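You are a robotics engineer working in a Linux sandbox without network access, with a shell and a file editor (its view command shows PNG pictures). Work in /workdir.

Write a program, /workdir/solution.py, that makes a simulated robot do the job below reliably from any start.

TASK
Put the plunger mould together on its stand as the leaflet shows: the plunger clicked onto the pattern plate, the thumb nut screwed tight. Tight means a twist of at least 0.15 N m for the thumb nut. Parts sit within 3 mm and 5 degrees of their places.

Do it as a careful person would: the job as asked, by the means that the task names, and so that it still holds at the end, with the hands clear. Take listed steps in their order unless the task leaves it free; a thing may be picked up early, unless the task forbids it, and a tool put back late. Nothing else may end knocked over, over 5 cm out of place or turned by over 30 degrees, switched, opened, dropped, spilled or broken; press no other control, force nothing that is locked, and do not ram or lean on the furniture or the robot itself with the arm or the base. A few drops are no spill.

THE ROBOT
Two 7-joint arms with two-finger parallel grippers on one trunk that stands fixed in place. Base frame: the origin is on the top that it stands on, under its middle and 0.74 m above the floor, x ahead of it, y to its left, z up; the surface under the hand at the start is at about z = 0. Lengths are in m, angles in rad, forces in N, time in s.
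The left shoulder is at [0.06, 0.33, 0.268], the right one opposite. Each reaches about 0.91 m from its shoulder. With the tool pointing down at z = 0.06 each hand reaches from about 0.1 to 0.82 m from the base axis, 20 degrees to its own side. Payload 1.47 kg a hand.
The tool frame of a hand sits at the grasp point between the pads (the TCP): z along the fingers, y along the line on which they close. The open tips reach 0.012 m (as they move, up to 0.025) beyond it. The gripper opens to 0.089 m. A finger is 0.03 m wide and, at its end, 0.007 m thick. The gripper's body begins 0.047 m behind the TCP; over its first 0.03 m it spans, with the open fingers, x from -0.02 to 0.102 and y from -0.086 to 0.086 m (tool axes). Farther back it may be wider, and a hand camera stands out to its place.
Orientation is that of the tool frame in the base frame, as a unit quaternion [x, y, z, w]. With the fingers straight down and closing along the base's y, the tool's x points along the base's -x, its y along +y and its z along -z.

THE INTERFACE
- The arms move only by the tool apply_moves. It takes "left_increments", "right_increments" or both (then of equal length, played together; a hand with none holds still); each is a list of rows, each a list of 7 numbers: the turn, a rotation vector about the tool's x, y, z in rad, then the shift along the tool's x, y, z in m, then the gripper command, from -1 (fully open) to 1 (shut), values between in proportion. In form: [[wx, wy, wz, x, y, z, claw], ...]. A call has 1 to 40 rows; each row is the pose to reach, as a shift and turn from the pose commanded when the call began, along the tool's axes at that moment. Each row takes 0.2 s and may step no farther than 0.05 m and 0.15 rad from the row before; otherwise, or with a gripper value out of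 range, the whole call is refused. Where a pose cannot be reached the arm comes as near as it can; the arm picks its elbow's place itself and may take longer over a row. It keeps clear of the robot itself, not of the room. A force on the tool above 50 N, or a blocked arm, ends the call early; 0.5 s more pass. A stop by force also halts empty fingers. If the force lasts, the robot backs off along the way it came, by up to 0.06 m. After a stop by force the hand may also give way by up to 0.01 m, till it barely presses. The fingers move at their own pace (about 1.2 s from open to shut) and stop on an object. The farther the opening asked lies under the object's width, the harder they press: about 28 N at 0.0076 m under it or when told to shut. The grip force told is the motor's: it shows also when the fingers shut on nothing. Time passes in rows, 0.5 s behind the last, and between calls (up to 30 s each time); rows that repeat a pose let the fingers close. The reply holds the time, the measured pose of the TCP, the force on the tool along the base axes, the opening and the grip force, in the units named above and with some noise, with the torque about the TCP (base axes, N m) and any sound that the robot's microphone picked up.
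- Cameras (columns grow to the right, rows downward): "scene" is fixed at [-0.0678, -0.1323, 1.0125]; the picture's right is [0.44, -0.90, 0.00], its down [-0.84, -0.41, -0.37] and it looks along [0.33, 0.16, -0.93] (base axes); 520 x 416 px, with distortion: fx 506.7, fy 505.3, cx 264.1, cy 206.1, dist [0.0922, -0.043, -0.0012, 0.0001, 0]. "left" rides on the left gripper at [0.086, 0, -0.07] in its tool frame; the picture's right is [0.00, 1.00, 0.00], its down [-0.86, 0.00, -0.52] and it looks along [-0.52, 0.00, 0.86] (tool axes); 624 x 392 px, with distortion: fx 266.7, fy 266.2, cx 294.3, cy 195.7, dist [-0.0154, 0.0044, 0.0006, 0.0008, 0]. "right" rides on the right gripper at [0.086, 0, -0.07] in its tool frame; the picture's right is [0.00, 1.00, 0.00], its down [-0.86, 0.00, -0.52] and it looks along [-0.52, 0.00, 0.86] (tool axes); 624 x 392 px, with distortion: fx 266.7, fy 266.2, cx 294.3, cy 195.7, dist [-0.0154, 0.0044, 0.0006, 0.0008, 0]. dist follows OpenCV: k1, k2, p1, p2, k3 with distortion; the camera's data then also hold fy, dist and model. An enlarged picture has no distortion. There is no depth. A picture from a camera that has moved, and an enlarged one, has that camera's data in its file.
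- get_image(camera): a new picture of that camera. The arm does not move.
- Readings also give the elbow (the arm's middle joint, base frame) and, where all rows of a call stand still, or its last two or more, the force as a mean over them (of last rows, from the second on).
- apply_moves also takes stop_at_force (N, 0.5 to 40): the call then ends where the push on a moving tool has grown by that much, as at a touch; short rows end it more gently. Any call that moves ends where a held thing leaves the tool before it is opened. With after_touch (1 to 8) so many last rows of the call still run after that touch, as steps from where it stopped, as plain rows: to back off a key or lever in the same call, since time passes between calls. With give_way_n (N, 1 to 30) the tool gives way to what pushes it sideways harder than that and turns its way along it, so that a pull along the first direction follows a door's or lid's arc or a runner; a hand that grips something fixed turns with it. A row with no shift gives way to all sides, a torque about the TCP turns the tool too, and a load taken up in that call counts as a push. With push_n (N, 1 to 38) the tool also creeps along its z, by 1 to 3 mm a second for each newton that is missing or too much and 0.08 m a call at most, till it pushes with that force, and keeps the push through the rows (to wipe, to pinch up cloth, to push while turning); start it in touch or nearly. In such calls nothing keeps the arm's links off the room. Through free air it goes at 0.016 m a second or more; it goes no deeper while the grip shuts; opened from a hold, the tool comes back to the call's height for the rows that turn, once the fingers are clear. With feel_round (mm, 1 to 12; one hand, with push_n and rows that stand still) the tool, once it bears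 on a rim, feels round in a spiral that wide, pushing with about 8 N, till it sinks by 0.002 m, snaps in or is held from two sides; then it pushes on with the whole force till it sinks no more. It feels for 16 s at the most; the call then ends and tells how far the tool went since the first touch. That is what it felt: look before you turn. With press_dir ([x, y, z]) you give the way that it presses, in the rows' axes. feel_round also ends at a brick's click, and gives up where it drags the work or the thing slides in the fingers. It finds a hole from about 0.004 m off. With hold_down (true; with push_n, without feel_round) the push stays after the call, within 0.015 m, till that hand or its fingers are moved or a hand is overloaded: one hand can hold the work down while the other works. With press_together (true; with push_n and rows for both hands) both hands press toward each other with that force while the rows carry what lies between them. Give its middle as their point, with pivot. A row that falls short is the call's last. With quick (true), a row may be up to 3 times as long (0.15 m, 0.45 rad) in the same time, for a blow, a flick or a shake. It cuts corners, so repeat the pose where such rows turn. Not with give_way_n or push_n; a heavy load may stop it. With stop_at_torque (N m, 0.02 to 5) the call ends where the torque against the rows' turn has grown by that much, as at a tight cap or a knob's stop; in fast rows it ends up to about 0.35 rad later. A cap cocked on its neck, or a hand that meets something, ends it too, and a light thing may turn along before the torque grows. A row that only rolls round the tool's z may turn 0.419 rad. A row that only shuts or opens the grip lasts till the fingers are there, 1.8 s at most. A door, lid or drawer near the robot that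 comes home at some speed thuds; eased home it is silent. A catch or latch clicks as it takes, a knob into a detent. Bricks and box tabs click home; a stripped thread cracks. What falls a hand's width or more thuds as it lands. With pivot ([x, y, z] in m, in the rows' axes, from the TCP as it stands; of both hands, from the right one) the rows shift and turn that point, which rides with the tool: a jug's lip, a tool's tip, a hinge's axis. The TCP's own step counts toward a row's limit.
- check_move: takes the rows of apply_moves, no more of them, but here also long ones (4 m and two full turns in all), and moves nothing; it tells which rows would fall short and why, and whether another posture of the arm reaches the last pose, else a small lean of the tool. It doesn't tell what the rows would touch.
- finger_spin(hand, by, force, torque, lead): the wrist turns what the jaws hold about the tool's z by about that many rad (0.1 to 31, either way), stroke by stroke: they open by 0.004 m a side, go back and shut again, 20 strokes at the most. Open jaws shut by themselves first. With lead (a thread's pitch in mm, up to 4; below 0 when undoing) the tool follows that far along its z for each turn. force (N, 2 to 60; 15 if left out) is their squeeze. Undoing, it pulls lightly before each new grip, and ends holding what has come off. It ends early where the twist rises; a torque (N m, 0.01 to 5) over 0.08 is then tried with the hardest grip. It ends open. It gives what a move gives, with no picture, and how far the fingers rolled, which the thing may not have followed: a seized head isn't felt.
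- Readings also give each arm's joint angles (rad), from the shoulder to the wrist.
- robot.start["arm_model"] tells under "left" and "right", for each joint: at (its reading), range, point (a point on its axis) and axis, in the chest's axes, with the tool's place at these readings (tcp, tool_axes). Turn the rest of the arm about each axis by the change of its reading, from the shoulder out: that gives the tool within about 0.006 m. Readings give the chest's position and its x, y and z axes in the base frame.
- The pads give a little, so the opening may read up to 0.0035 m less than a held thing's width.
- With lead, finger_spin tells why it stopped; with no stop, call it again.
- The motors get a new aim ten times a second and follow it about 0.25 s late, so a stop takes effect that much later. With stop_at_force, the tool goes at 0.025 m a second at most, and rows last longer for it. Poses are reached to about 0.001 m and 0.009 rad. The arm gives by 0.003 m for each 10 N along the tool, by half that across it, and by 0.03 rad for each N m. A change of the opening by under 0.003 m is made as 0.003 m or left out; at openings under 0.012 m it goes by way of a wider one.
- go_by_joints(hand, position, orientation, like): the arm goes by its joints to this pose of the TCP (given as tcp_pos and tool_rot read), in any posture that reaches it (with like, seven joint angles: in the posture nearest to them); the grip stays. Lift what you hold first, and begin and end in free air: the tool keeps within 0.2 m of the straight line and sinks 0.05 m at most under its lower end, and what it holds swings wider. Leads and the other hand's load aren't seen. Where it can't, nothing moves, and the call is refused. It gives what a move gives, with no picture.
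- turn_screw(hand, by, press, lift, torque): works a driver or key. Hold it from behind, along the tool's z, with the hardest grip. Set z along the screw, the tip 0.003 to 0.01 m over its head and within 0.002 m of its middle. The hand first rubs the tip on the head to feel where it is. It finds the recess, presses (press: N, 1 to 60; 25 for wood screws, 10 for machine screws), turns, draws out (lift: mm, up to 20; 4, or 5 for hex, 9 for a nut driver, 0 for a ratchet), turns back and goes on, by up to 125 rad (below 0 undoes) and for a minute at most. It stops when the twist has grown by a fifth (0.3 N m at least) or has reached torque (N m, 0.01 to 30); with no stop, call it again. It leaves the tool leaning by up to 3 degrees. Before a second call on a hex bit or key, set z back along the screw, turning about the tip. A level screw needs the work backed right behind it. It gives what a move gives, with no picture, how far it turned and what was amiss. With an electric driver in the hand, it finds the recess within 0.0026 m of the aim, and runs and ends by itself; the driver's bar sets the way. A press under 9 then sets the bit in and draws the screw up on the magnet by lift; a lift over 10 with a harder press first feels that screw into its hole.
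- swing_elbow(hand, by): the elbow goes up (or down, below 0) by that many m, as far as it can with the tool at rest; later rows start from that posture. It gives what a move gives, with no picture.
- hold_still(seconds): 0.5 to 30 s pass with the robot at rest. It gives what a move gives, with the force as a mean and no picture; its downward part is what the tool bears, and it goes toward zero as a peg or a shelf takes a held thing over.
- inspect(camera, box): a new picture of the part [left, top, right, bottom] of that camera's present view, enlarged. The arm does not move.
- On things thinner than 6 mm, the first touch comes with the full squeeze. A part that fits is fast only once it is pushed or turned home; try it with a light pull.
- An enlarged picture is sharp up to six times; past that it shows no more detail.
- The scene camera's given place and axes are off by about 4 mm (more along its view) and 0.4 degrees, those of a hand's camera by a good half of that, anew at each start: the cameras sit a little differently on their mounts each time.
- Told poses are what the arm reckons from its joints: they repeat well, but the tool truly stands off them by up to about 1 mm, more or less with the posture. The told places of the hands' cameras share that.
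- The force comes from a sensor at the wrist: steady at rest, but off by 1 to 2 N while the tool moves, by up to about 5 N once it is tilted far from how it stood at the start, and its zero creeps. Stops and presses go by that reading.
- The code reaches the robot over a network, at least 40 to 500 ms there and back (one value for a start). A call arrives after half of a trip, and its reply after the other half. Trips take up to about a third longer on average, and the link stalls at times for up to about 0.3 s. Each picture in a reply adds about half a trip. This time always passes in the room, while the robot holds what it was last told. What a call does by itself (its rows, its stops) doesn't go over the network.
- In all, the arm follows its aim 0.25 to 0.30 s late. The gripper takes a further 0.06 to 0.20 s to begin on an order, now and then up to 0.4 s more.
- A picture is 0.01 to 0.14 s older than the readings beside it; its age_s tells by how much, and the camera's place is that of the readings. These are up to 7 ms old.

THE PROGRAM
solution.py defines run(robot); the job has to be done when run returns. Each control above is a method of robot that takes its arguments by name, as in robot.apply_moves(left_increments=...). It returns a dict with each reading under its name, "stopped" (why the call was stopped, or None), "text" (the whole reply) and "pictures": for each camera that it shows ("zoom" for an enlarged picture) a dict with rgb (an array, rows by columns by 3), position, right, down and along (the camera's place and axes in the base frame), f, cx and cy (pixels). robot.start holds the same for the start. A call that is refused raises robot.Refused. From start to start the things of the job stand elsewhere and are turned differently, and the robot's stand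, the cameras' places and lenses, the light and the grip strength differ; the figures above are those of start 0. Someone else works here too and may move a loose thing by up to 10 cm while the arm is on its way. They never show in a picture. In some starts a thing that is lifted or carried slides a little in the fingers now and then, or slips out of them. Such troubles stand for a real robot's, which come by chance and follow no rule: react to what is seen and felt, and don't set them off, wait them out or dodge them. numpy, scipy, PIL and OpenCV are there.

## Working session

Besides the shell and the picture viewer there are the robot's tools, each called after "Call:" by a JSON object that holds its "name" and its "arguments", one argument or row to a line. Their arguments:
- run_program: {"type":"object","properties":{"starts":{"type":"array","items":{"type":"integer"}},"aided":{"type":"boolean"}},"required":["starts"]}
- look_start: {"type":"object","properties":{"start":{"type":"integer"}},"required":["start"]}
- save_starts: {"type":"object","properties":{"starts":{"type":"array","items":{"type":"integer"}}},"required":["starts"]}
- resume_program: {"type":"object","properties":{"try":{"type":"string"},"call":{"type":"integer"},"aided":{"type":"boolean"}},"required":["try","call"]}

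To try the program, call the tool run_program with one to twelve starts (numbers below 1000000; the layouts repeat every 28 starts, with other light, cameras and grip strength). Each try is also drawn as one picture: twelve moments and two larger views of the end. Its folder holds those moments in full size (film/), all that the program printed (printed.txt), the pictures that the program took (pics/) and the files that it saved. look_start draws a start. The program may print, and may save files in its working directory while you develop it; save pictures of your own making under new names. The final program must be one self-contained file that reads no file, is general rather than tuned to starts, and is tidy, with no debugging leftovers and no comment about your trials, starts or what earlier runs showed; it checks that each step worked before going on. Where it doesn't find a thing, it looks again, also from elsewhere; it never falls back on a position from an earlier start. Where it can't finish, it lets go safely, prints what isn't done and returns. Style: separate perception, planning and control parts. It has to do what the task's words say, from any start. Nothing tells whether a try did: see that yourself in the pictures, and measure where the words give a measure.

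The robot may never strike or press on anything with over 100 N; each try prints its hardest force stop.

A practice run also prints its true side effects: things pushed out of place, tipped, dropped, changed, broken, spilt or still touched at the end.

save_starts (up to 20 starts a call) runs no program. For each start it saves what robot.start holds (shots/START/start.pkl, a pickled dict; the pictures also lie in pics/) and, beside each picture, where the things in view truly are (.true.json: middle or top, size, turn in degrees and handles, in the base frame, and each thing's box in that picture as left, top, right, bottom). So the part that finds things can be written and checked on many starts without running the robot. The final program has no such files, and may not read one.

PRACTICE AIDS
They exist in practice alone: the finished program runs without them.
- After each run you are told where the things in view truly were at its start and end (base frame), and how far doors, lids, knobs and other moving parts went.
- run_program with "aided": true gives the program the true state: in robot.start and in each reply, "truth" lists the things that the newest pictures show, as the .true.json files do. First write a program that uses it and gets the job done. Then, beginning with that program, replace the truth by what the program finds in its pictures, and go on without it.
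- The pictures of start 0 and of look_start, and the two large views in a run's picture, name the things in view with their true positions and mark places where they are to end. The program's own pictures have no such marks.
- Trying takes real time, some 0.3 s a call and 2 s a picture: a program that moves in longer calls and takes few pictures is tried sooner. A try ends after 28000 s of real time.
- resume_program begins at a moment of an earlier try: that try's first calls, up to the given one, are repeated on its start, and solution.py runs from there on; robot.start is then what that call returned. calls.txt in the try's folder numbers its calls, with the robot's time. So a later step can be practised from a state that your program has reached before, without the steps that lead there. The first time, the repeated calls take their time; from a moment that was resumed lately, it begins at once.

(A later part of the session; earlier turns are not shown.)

```bash
cd /workdir && ls && wc -l src/* && cat src/60_job.py
```

```text
build.py
calib.py
col.py
dev.py
e1.py
e10.py
e11.py
e12.py
e2.py
e3.py
e4.py
e5.py
e6.py
e7.py
e8.py
e9.py
ed.py
exp.py
fin.py
final_v5.py
h2.py
hooks.py
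lg.sh
lib0.py
meas.py
mont.py
o1.txt
o2.txt
ov.py
pics
probe.py
probe2.py
q1.py
q10.py
q2.py
q3.py
q3_24.pkl
q3_25.pkl
q4.py
q5.py
q6.py
q7.py
q8.py
q9.py
rec.py
runs
shape.py
shots
sol.py
sol_old.py
solution.py
spr.pkl
springs.pkl
springs2.pkl
src
src_v1
src_v2
src_v3
src_v4
src_v5
st.py
start0
stress.py
sv
t_b.py
t_bias.py
t_d.py
t_d2.py
t_dbg.py
t_f2.py
t_fal.py
t_fing.py
t_fit.py
t_kin.py
t_mc.py
t_ov.py
t_ov2.py
t_plan.py
t_pos.py
t_probe.py
t_probe2.py
t_spr.py
t_spr2.py
t_spr3.py
t_spring.py
t_st.py
t_stock.py
t_sv.py
t_turn.py
t_wall.py
t_why.py
t_why2.py
t_x.py
top.py
tw.py
v
worlds.pkl
wrapit.py
x_bare.py
xh.py
    93 src/00_head.py
   154 src/10_things.py
   363 src/20_see.py
   153 src/25_fit.py
    98 src/27_measure.py
   142 src/30_kin.py
   165 src/35_plan.py
   635 src/40_sites.py
   191 src/50_arm.py
   581 src/60_job.py
  2575 total


# =============================================================================
# The job
# =============================================================================

TRIES = 20
SNUG = 0.09             # the nut's twist (N m) once it is down on the handle
TIGHT = 0.15            # the twist that is asked for
PITCH = 0.001           # of the nut's thread
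THREAD = 0.0055         # how far over its seat the nut is when it has just caught
HANDLE_PLAY = 0.12      # how far the handle turns either way on its square
# How far over its seat a part may be when the hand has lowered it.
HOME = {PLATE: 0.002, PLUNGER: 0.0055, BARREL: 0.003, SPRING: 0.012, COLLAR: 0.003, HANDLE: 0.003, NUT: 0.0105}
# How far over its seat a part may seem in a picture without hanging on something.
SEEMS_HOME = {PLATE: 0.0035, PLUNGER: np.inf, BARREL: 0.01, SPRING: np.inf, COLLAR: 0.007, HANDLE: 0.008, NUT: np.inf}


class Job:
    """The steps of the job, each of which looks, plans, moves and checks; and how far it has got."""

    def __init__(self, robot):
        self.rig = Rig(robot)
        self.arms = self.rig.arms
        self.world = self.planner = self.site = None
        self.lookouts = {}
        self.unsure = set()                 # loose parts that have moved unseen
        self.spot = np.array([0.3, 0, 0])   # where something last went wrong
        self.stand_settled = self.clicked = self.tight = False

    # ---- Looking round ----

    def sweep(self, arm):
        """Four pictures all round, by rolling the wrist: (picture, the tool's pose, the robot's balls) each."""
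        joints, shots = arm.body.joints, []
        for roll in np.copysign(1, joints[6]) * (np.clip(abs(joints[6]), 1.8, 2.9) - np.arange(4) * np.pi / 2):
            arm.follow([arm.body.joints, np.r_[joints[:6], roll]])
            shots.append((arm.picture(), arm.tool, self.rig.robot_balls()))
        return shots

    @staticmethod
    def views_of(arm, shots):
        return [View(Picture(data, tool @ arm.mount), arm.balance, balls) for data, tool, balls in shots]

    def first_look(self):
        """Look round from over the places where the hands start, and learn the cameras and the table."""
        views = []
        for arm in self.arms.values():
            arm.open(FULL_GAP)
            arm.rise(max(0.36 - arm.tool[2, 3], 0))
            self.lookouts[arm.hand] = arm.body.joints
        for arm in self.arms.values():
            shots = self.sweep(arm)
            arm.mount = camera_mount([data for data, _, _ in shots], arm.body.gap)
            arm.balance = white_balance([Picture(data, tool @ arm.mount) for data, tool, _ in shots])
            views += self.views_of(arm, shots)
        self.world = World(find_table(views), {}, {})
        self.planner = Planner({hand: arm.body for hand, arm in self.arms.items()}, self.world)
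        self.take_stock(views)
        if not self.world.mould or any(kind not in self.world.loose for kind in PARTS):
            self.look_round(elsewhere=True)

    def go_up(self, elsewhere=False):
        """Take the hands to where they first looked round from, or to other high places."""
        for hand in sorted(HANDS, key=lambda hand: -self.arms[hand].tool[2, 3]):
            goals = itertools.chain([] if elsewhere else [self.lookouts[hand]],
                                    itertools.islice(self.planner.lookouts(hand, self.spot), 4))
            if any(self.travel(hand, goal) for goal in goals):
                self.arms[hand].open(FULL_GAP)

    def look_round(self, elsewhere):
        self.go_up(elsewhere)
        self.take_stock([view for hand, arm in self.arms.items() if self.planner.can_roll(hand, arm.body.joints)
                         for view in self.views_of(arm, self.sweep(arm))])

    def take_stock(self, views):
        """Note where the views show the things. What they do not show is taken to be where it was."""
        world = self.world
        known = world.mould.get(STAND)
        riders = [part.moved(inverse(known.frame)) for kind, part in world.mould.items() if kind is not STAND]
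        found = find_things(views, world.table, {**world.loose, **world.mould}, riders)
        stand = found.pop(STAND, None)
        for kind, thing in found.items():
            if kind not in PARTS or not known:
                world.loose[kind] = thing
            elif kind not in world.loose or norm(thing.middle - world.loose[kind].middle) > 0.01:
                world.loose[kind] = thing
                self.unsure.add(kind)
        if stand and not known:
            world.mould[STAND] = stand
        elif stand and norm(stand.middle - known.middle) > 0.006:
            world.shift_mould(stand.middle - known.middle)

    # ---- Getting about ----

    def travel(self, hand, goal):
        """Take an arm to a posture; tells whether there was a way. After a bump the walls get a wider berth."""
        arm, barred = self.arms[hand], []
        if np.allclose(arm.body.joints, goal, atol=0.01):
            return True
        while len(barred) < 4 and (path := self.planner.path(hand, goal, barred)) is not None:
            try:
                refused = arm.follow(path)
            except Bump:
                self.world.table = replace(self.world.table, wall_berth=self.world.table.wall_berth + 0.01)
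                raise
            if not refused:
                return True
            barred.append(refused)
        return False

    def make_way(self, *sites):
        """Take the idle arm to one place after another out of the way of the other's sites; yields at each."""
        idle = other(sites[0].hand)
        return (goal for goal in self.planner.retreats(idle, np.vstack([site.postures for site in sites]))
                if self.travel(idle, goal))

    def bring(self, site, alone=True):
        """Take a hand to where it looks at a site."""
        self.site = site
        if not any(self.travel(site.hand, site.postures[0]) for _ in (self.make_way(site) if alone else [None])):
            raise Trouble(f"the {site.hand} arm finds no way to the {site.part.kind.name}")
        self.rig.rest()

    def lift_clear(self, arm):
        for _ in range(8):
            if not self.planner.is_clear(arm.hand):
                arm.rise(0.03)

    # ---- Looking closely ----

    def blockers(self, arm, *without):
        """All that may hide something from an arm's camera."""
        things = [thing for thing in self.world.things() if thing.kind not in without]
        return things + arm.fingers() + ([arm.held] if arm.body.load else [])

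    def see_loose(self, arm, part):
        """Measure and note where a loose part is."""
        picture, blockers = arm.close_up(corners_of(part), 0.014), self.blockers(arm, part.kind)
        del self.world.loose[part.kind]
        seen = (measure_hanging if self.world.is_over_mould(part) else measure_resting)(picture, part, blockers)
        if not seen or not has_colour(picture, arm.balance, seen):
            raise Trouble(f"the {part.kind.name} is not where it was")
        self.world.loose[part.kind] = seen
        return seen

    def examine(self, kind):
        """Go and look closely how a loose part rests."""
        part = self.world.loose[kind]
        site = self.planner.close_look(part)
        arm = self.arms[site.hand]
        arm.open(FULL_GAP)
        self.bring(site)
        picture = arm.close_up(corners_of(self.world.loose.pop(kind)), 0.025)
        seen = measure_fallen(picture, part, self.blockers(arm), arm.balance)
        if not seen or not has_colour(picture, arm.balance, seen):
            raise Trouble(f"the {kind.name} is not where it seemed to be")
        self.world.loose[kind] = seen
        self.unsure.discard(kind)

    def see_load(self, arm):
        """Measure how the load sits in the fingers; tells whether that is still about as it was taken."""
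        held = arm.held
        if held.kind is SPRING:     # its turns look all alike, and it has room to spare on the rod
            return True
        picture = arm.close_up(corners_of(held), 0.01)
        seen = measure_held(picture, held, arm.tool, arm.body.gap, self.world.things())
        if seen:
            arm.body.load = seen.moved(inverse(arm.tool))
        return seen and angle_between(axis_of(seen.frame), axis_of(held.frame)) < (0.05 if held.kind is NUT else 0.2)

    def see_mould(self, arm):
        """Measure where the stand is, and how far the parts stand aside on it."""
        world = self.world
        picture = arm.close_up(np.concatenate([corners_of(part) for part in world.mould.values()]), 0.012)
        rounds = [kind for kind in world.mould if kind not in (SPRING, HANDLE, NUT)]

        def aside(kinds, reach):
            return measure_mould(picture, [world.mould[kind] for kind in kinds], self.blockers(arm, *kinds), reach)

        whole = aside(rounds, 0.012)
        if whole is None:
            raise Trouble("the mould is not where it was")
        world.shift_mould(whole)
        if rounds[1:]:
            stand, parts = aside(rounds[:1], 0.002), aside(rounds[1:], 0.002)
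            if stand is not None and parts is not None:
                world.shift_mould(stand)
                world.shift_mould(parts - stand, but=STAND)
        if rounds[-1] is PLATE and arm.body.load and not has_colour(picture, arm.balance, world.mould[PLATE]):
            del world.mould[PLATE]
            raise Trouble("the pattern plate is no longer on the stand")

    def see_top(self, arm):
        """Measure more finely where the plunger's tip is, or the nut on it. Gives the picture."""
        world = self.world
        part = world.mould.get(NUT) or world.mould[PLUNGER]
        picture = arm.close_up(np.array([world.top(), world.top() - 0.03 * Z]), 0.016)
        aside = measure_mould(picture, [part], self.blockers(arm, part.kind), 0.002)
        if aside is not None:
            world.shift_mould(aside, but=STAND)
        elif part.kind is NUT and not has_colour(picture, arm.balance, part):
            del world.mould[NUT]
            raise Trouble("the thumb nut is no longer on the plunger")
        return picture

    def see_square(self, arm, picture, yaw):
        """A yaw of the handle that matches the square under the plunger's tip, up to a stroke on from the given one."""
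        shank = Thing(SHANK, self.world.seated(HANDLE, yaw - STROKE / 2).frame)
        return (measure_yaw(picture, shank, self.blockers(arm), np.pi / 2) or shank).yaw

    def see_handle(self, arm, yaw):
        """The handle as it is turned on the mould; of its two yaws, that nearer to the given one."""
        handle = self.world.seated(HANDLE, yaw)
        picture = arm.close_up(circle(HANDLE.radius, 0, 12) + handle.top, 0.008)
        seen = measure_yaw(picture, handle, self.blockers(arm, HANDLE), np.pi)
        if not seen:
            raise Trouble("the handle is not to be seen on the mould")
        return self.world.seated(HANDLE, seen.yaw)

    def see_seated(self, arm, part, felt_home):
        """Look whether a part sits on the mould, and note it there; or as loose if it hangs too high."""
        world, kind = self.world, part.kind
        rise = 0.015 if felt_home else np.clip(world.top()[2] - SEAT[kind], 0.006, 0.065)
        world.mould.pop(kind, None)
        picture = arm.close_up(np.r_[corners_of(part), corners_of(part) + rise * Z], 0.012)
        seen = measure_height(picture, part, self.blockers(arm), rise, any_yaw=not felt_home)
        if not (seen or felt_home) or not has_colour(picture, arm.balance, seen or part):
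            raise Trouble(f"the {kind.name} is not in sight")
        if seen and (seen.frame[2, 3] - SEAT[kind] > SEEMS_HOME[kind] or (kind is PLUNGER and not self.clicked)):
            world.loose[kind] = seen
        else:
            world.mould[kind] = Thing(kind, shift(place_of(part.frame)) @ turn(Z * (seen or part).yaw))

    def look_on_mould(self, kind):
        """Look whether a part that is not on the table has got onto the mould."""
        grip, site = self.planner.viewpoint(kind)
        arm = self.arms[site.hand]
        arm.open(grip.opening)
        self.bring(site)
        self.see_mould(arm)
        self.see_seated(arm, self.let_go_at(kind), felt_home=False)

    def let_go_at(self, kind, yaw=0.0):
        """A part where the hand leaves it on the mould."""
        return self.world.seated(kind, yaw).moved(shift(Z * THREAD * (kind is NUT)))

    # ---- Moving a part ----

    def grasp(self, arm, tool, width, name):
        """Come up to a thing that is between the open fingers at a pose, and shut on it."""
        if arm.feel(tool, stride=0.004):
            if norm(arm.miss(tool)[3:]) > 0.002:
                raise Trouble(f"the fingers met something at the {name}")
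            arm.rise(0.001)     # the fingertips have just reached the table
        arm.shut()
        if abs(arm.body.gap - width) > 0.003:
            raise Trouble(f"the fingers missed the {name}")

    def take(self, site, grip):
        """Measure a loose part, grip it and lift it."""
        arm, world = self.arms[site.hand], self.world
        arm.open(grip.opening)
        self.bring(site)
        part = self.see_loose(arm, site.part)
        tool = placing(grip.load(site.part), part, site.poses[-1])
        look, hover, bottom = line_to_part(part, tool, grip.width, world.lift(part))
        arm.move(hover)
        self.grasp(arm, bottom, grip.width, part.kind.name)
        load = world.loose.pop(part.kind).moved(inverse(arm.tool))
        arm.body.load, arm.grip = load.moved(shift(-Y * load.middle[1])), grip
        arm.move(hover)
        arm.move(look)

    def put_down(self, site):
        """Set the load down on the table, by touch."""
        arm = self.arms[site.hand]
        self.bring(site)
        steady = self.see_load(arm)
        tool = placing(arm.body.load, site.part, site.poses[-1])
        look, hover, bottom = line_to_part(site.part, tool, arm.grip.width, self.world.lift(site.part))
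        unloaded = arm.force
        early = arm.feel(hover, 6.0, 0.005) or arm.feel(shift(Z * 0.005) @ bottom)
        if not early:
            arm.feel(shift(Z * -0.004) @ bottom, 2.0, 0.001)
        arm.ease(unloaded)
        arm.open(arm.grip.opening)
        self.world.loose[site.part.kind] = site.part
        if early or not steady or site.part.rest in site.part.kind.falls or arm.grip.turning:
            self.unsure.add(site.part.kind)
        arm.move(hover)
        arm.move(look)

    def put_on(self, site):
        """Line the load up with the mould, lower it home, let go, and see that it sits there."""
        arm, kind, world = self.arms[site.hand], site.part.kind, self.world
        yaw = site.part.yaw
        self.bring(site)
        if not self.see_load(arm):
            raise Trouble(f"the {kind.name} has slid in the fingers")
        self.see_mould(arm)
        if PLUNGER in world.mould:
            picture = self.see_top(arm)
            yaw = self.see_square(arm, picture, yaw) if kind is HANDLE else yaw
        goal = world.seated(kind, yaw)
        tool = placing(arm.body.load, goal, site.poses[-1])
        _, hover, bottom = line_to_seat(goal, tool, world.top(), arm.grip.opening)
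        arm.move(hover)
        arm.feel(shift(Z * (world.top()[2] + 0.004 - SEAT[kind])) @ bottom, stride=0.005)
        unloaded = arm.force
        self.rig.sounds.clear()
        self.lower(arm, bottom, unloaded)
        if kind is PLUNGER:
            self.click(arm)
        world.mould[kind], arm.body.load = self.let_go_at(kind, arm.held.yaw), None
        if kind is NUT:
            arm.press(6)
            arm.roll(STROKE, push_n=6)
        arm.ease(unloaded)
        if kind is PLUNGER:
            self.centre(arm, place_of(bottom))
        arm.open(arm.grip.opening)
        arm.rise(hover[2, 3] - arm.tool[2, 3])
        self.rig.rest()
        self.see_seated(arm, world.mould[kind], felt_home=True)

    def lower(self, arm, bottom, unloaded):
        """Lower the load onto the mould until it is home, feeling round wherever it hangs."""
        kind = arm.body.load.kind

        def to_go():
            return arm.held.frame[2, 3] - SEAT[kind]

        for attempt in range(6):
            arm.feel(shift(Z * -0.002) @ bottom, 3.0, 0.002)
            if attempt and to_go() > HOME[kind]:
                self.see_load(arm)
            if to_go() < HOME[kind]:
                return
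            if kind is HANDLE and to_go() < 0.0155:
                arm.press(5)
                arm.roll(STROKE if attempt % 2 else -STROKE, 0.1, push_n=5)
            else:
                arm.press(8, feel_round=4)
            arm.ease(unloaded)
            bottom = shift(-Z * to_go()) @ arm.tool
        raise Trouble(f"the {kind.name} does not go on")

    def click(self, arm):
        """Press the plunger onto the plate until it is heard to take."""
        for force, options in ((25, {}), (33, {}), (28, {"feel_round": 3})):
            arm.press(force, **options)
            if any("snap" in sound or "click" in sound for sound in self.rig.sounds):
                self.clicked = True
                return
        raise Trouble("the plunger does not click onto the plate")

    def centre(self, arm, aimed):
        """With the plunger in the fingers, taken there by aiming at a point, set the plate in the stand's middle."""
        aside = self.world.off_centre()
        if norm(aside) > 0.0007:
            middle = shift((aimed - aside - place_of(arm.tool)) * (1, 1, 0)) @ arm.tool
            arm.move(shift(Z * 0.002) @ middle)
            arm.feel(middle, 2.0, 0.001)
            self.world.shift_mould(-aside, but=STAND)

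    def fit(self, kind):
        """Put a part on the mould, by way of the table if need be."""
        if kind not in self.world.loose:
            self.look_on_mould(kind)
        for _ in range(7):
            if kind in self.world.mould:
                return
            if kind in self.unsure and not self.world.is_over_mould(self.world.loose[kind]):
                self.examine(kind)
            self.unsure.add(kind)
            transfer = self.planner.transfer(self.world.loose[kind])
            self.unsure.remove(kind)
            next(self.make_way(transfer.pick, transfer.drop), None)
            self.take(transfer.pick, transfer.grip)
            (self.put_on if transfer.final else self.put_down)(transfer.drop)
        raise Trouble(f"the {kind.name} does not get onto the mould")

    def settle_stand(self):
        """If the hands cannot work well where the stand is, set it a little aside."""
        found = self.planner.stand_shift()
        if found:
            grip, site, by = found
            arm = self.arms[site.hand]
            arm.open(grip.opening)
            self.bring(site)
            self.see_mould(arm)
            _, hover, bottom = shift(self.world.top() - site.part.top) @ site.poses
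            arm.move(hover)
            self.grasp(arm, bottom, grip.width, STAND.name)
            self.stand_settled = True
            if not arm.feel(shift(Z * 0.005) @ bottom, 15.0, 0.001):
                arm.feel(shift(by + Z * 0.005) @ bottom, 8.0)
            moved = (place_of(arm.tool) - place_of(bottom)) * (1, 1, 0)
            arm.move(shift(moved) @ bottom)
            self.world.shift_mould(moved)
            arm.open(grip.opening)
            arm.move(shift(moved) @ hover)
        self.stand_settled = True

    # ---- Screwing the nut tight ----

    def over_nut(self, arm, site):
        """From where it looks, bring the open hand down round the nut. Gives the tool's pose there."""
        self.see_top(arm)
        bottom = shift((self.world.top() - site.part.top) * (1, 1, 0) + 0.004 * Z) @ site.poses[-1]
        arm.move(shift(Z * 0.03) @ bottom)
        self.grasp(arm, bottom, FITTING_GRIPS[NUT][0].width, NUT.name)
        return bottom

    def swing_handle(self, arm, site, yaw):
        """Turn the nut, which takes the plunger and handle along, until the handle has a yaw."""
        for _ in range(5):
            self.see_mould(arm)
            handle = self.world.mould[HANDLE] = self.see_handle(arm, yaw)
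            if abs(wrap(handle.yaw - yaw)) < 0.12:
                return
            to_go = (handle.yaw - yaw) % np.pi
            bottom, strokes = self.over_nut(arm, site), int(np.ceil(to_go / STROKE))
            for _ in range(strokes):
                arm.regrip(bottom, NUT_OPENING)
                arm.roll(to_go / strokes)
            arm.open(NUT_OPENING)
            arm.rise(0.03)
            arm.move(site.poses[0])
            self.rig.rest()
        raise Trouble("the handle does not turn to where it can be held")

    def run_down(self, arm, bottom, push=0):
        """Turn the nut until it is snug; a push keeps the plunger from turning along. Gives the number of strokes."""
        for stroke in range(1, 40):
            force = arm.force
            if push:
                arm.press(push, rows=2)
            arm.roll(STROKE + arm.miss(bottom)[2], FAST_ROLL, **({"push_n": push} if push else {}))
            torque = arm.torque[2]
            if push:
                arm.ease(force)
            if torque - arm.regrip(bottom, NUT_OPENING)[2] > SNUG:
                return stroke
            nut = self.world.mould[NUT]
            sunk = min(PITCH * STROKE / (2 * np.pi), nut.frame[2, 3] - SEAT[NUT])
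            self.world.mould[NUT] = nut.moved(shift(-Z * sunk))
        raise Trouble("the thumb nut does not get snug")

    @staticmethod
    def square_up(arm, bottom):
        """Undo the snug nut until the plunger turns with it, and bring the plunger back into the handle's play."""
        for _ in range(3):
            arm.regrip(bottom @ turn(Z * STROKE), NUT_OPENING)
            arm.roll(-STROKE, FAST_ROLL)
        arm.roll(HANDLE_PLAY / 2)

    @staticmethod
    def wrench(arm, bottom):
        """Turn the snug nut on in small steps until it takes a twist well over the one asked."""
        most = 0.0
        for enough in TIGHT * np.array([2.3, 2.3, 2.1, 1.8, 1.5, 1.3]):
            unloaded = arm.regrip(bottom, NUT_OPENING)[2]
            for _ in range(32):
                arm.roll(0.05 if most > TIGHT else 0.2, FAST_ROLL)
                twist = arm.torque[2] - unloaded
                most = max(most, twist)
                if twist > enough:
                    return
                if abs(arm.miss(bottom)[2]) > STROKE:
                    break
        raise Trouble("the thumb nut does not get tight")

    def screw(self, arm, bottom):
        """Screw the nut tight, with the handle true on its square."""
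        self.run_down(arm, bottom)
        for _ in range(3):
            self.square_up(arm, bottom)
            if self.run_down(arm, bottom, push=15) <= 5:
                break
        self.wrench(arm, bottom)

    def tighten(self):
        """One hand holds the handle while the other screws the nut down on it."""
        hold, twist = self.planner.tightening(self.world.mould[HANDLE].yaw)
        holder, turner = self.arms[hold.hand], self.arms[twist.hand]
        turner.open(NUT_OPENING)
        self.bring(twist)
        self.swing_handle(turner, twist, hold.part.yaw)
        holder.open(HANDLE_OPENING)
        self.bring(hold)
        self.see_mould(holder)
        look, near, held = self.world.mould[HANDLE].frame @ inverse(hold.part.frame) @ hold.poses
        holder.move(near)
        try:
            self.grasp(holder, held, FITTING_GRIPS[HANDLE][0].width, HANDLE.name)
            self.bring(twist, alone=False)
            self.screw(turner, self.over_nut(turner, twist))
        finally:
            turner.open(NUT_OPENING)
            self.lift_clear(turner)
            holder.open(HANDLE_OPENING)
            holder.move(near)
            holder.move(look)
        self.rig.rest()
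        nut = self.world.mould[NUT] = self.world.seated(NUT)
        self.see_mould(holder)
        seen = measure_height(holder.close_up(corners_of(nut), 0.015), nut, self.blockers(holder, NUT), 0.009)
        if seen and seen.frame[2, 3] - SEAT[NUT] > 0.004:
            raise Trouble("the thumb nut binds before it is home")
        self.tight = True

    # ---- The whole job ----

    def carry_on(self):
        """Do all that is left of the job."""
        if not self.world:
            self.first_look()
        if not self.world.mould:
            raise Trouble("the stand is not in sight")
        if not self.stand_settled:
            self.settle_stand()
        for kind in PARTS:
            if kind not in self.world.mould:
                self.fit(kind)
        self.tighten()

    def free_hands(self):
        """Let go of what is not a load, lift the hands clear, the higher one first, and put loads down."""
        for arm in sorted(self.arms.values(), key=lambda arm: -arm.tool[2, 3]):
            if arm.claw == SHUT and not arm.body.load:
                arm.open(min(arm.body.gap + 0.016, FULL_GAP))
            self.lift_clear(arm)
        for hand, arm in self.arms.items():
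            if arm.body.load:
                self.put_down(self.planner.aside(hand, arm.grip))

    def recover(self, elsewhere):
        """After a step went wrong: shun its site, free the hands and see anew where things are."""
        if self.site:
            self.planner.failed.append(self.site)
            self.spot = self.site.part.middle
            self.site = None
        if self.world:
            self.free_hands()
            self.look_round(elsewhere)

    def leave(self):
        """End with empty hands, high over the table."""
        if self.world:
            self.free_hands()
            self.go_up()

    def undone(self):
        fitted = self.world.mould if self.world else {}
        missing = [f"the {kind.name} is not on the mould" for kind in PARTS if kind not in fitted]
        return missing + ["the thumb nut is not tight"] * (not self.tight)


def run(robot):
    """Do the job, picking it up again after each step that goes wrong."""
    job = Job(robot)
    for attempt in range(TRIES):
        try:
            if attempt:
                job.recover(elsewhere=attempt % 2 == 0)
            job.carry_on()
            break
        except Trouble as trouble:
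            print(f"A step went wrong: {trouble}.")
    for _ in range(3):
        try:
            job.leave()
            break
        except Trouble as trouble:
            print(f"While leaving: {trouble}.")
    if job.undone():
        print("Not done: " + "; ".join(job.undone()) + ".")
    else:
        print("The mould is put together and the thumb nut is tight.")
```

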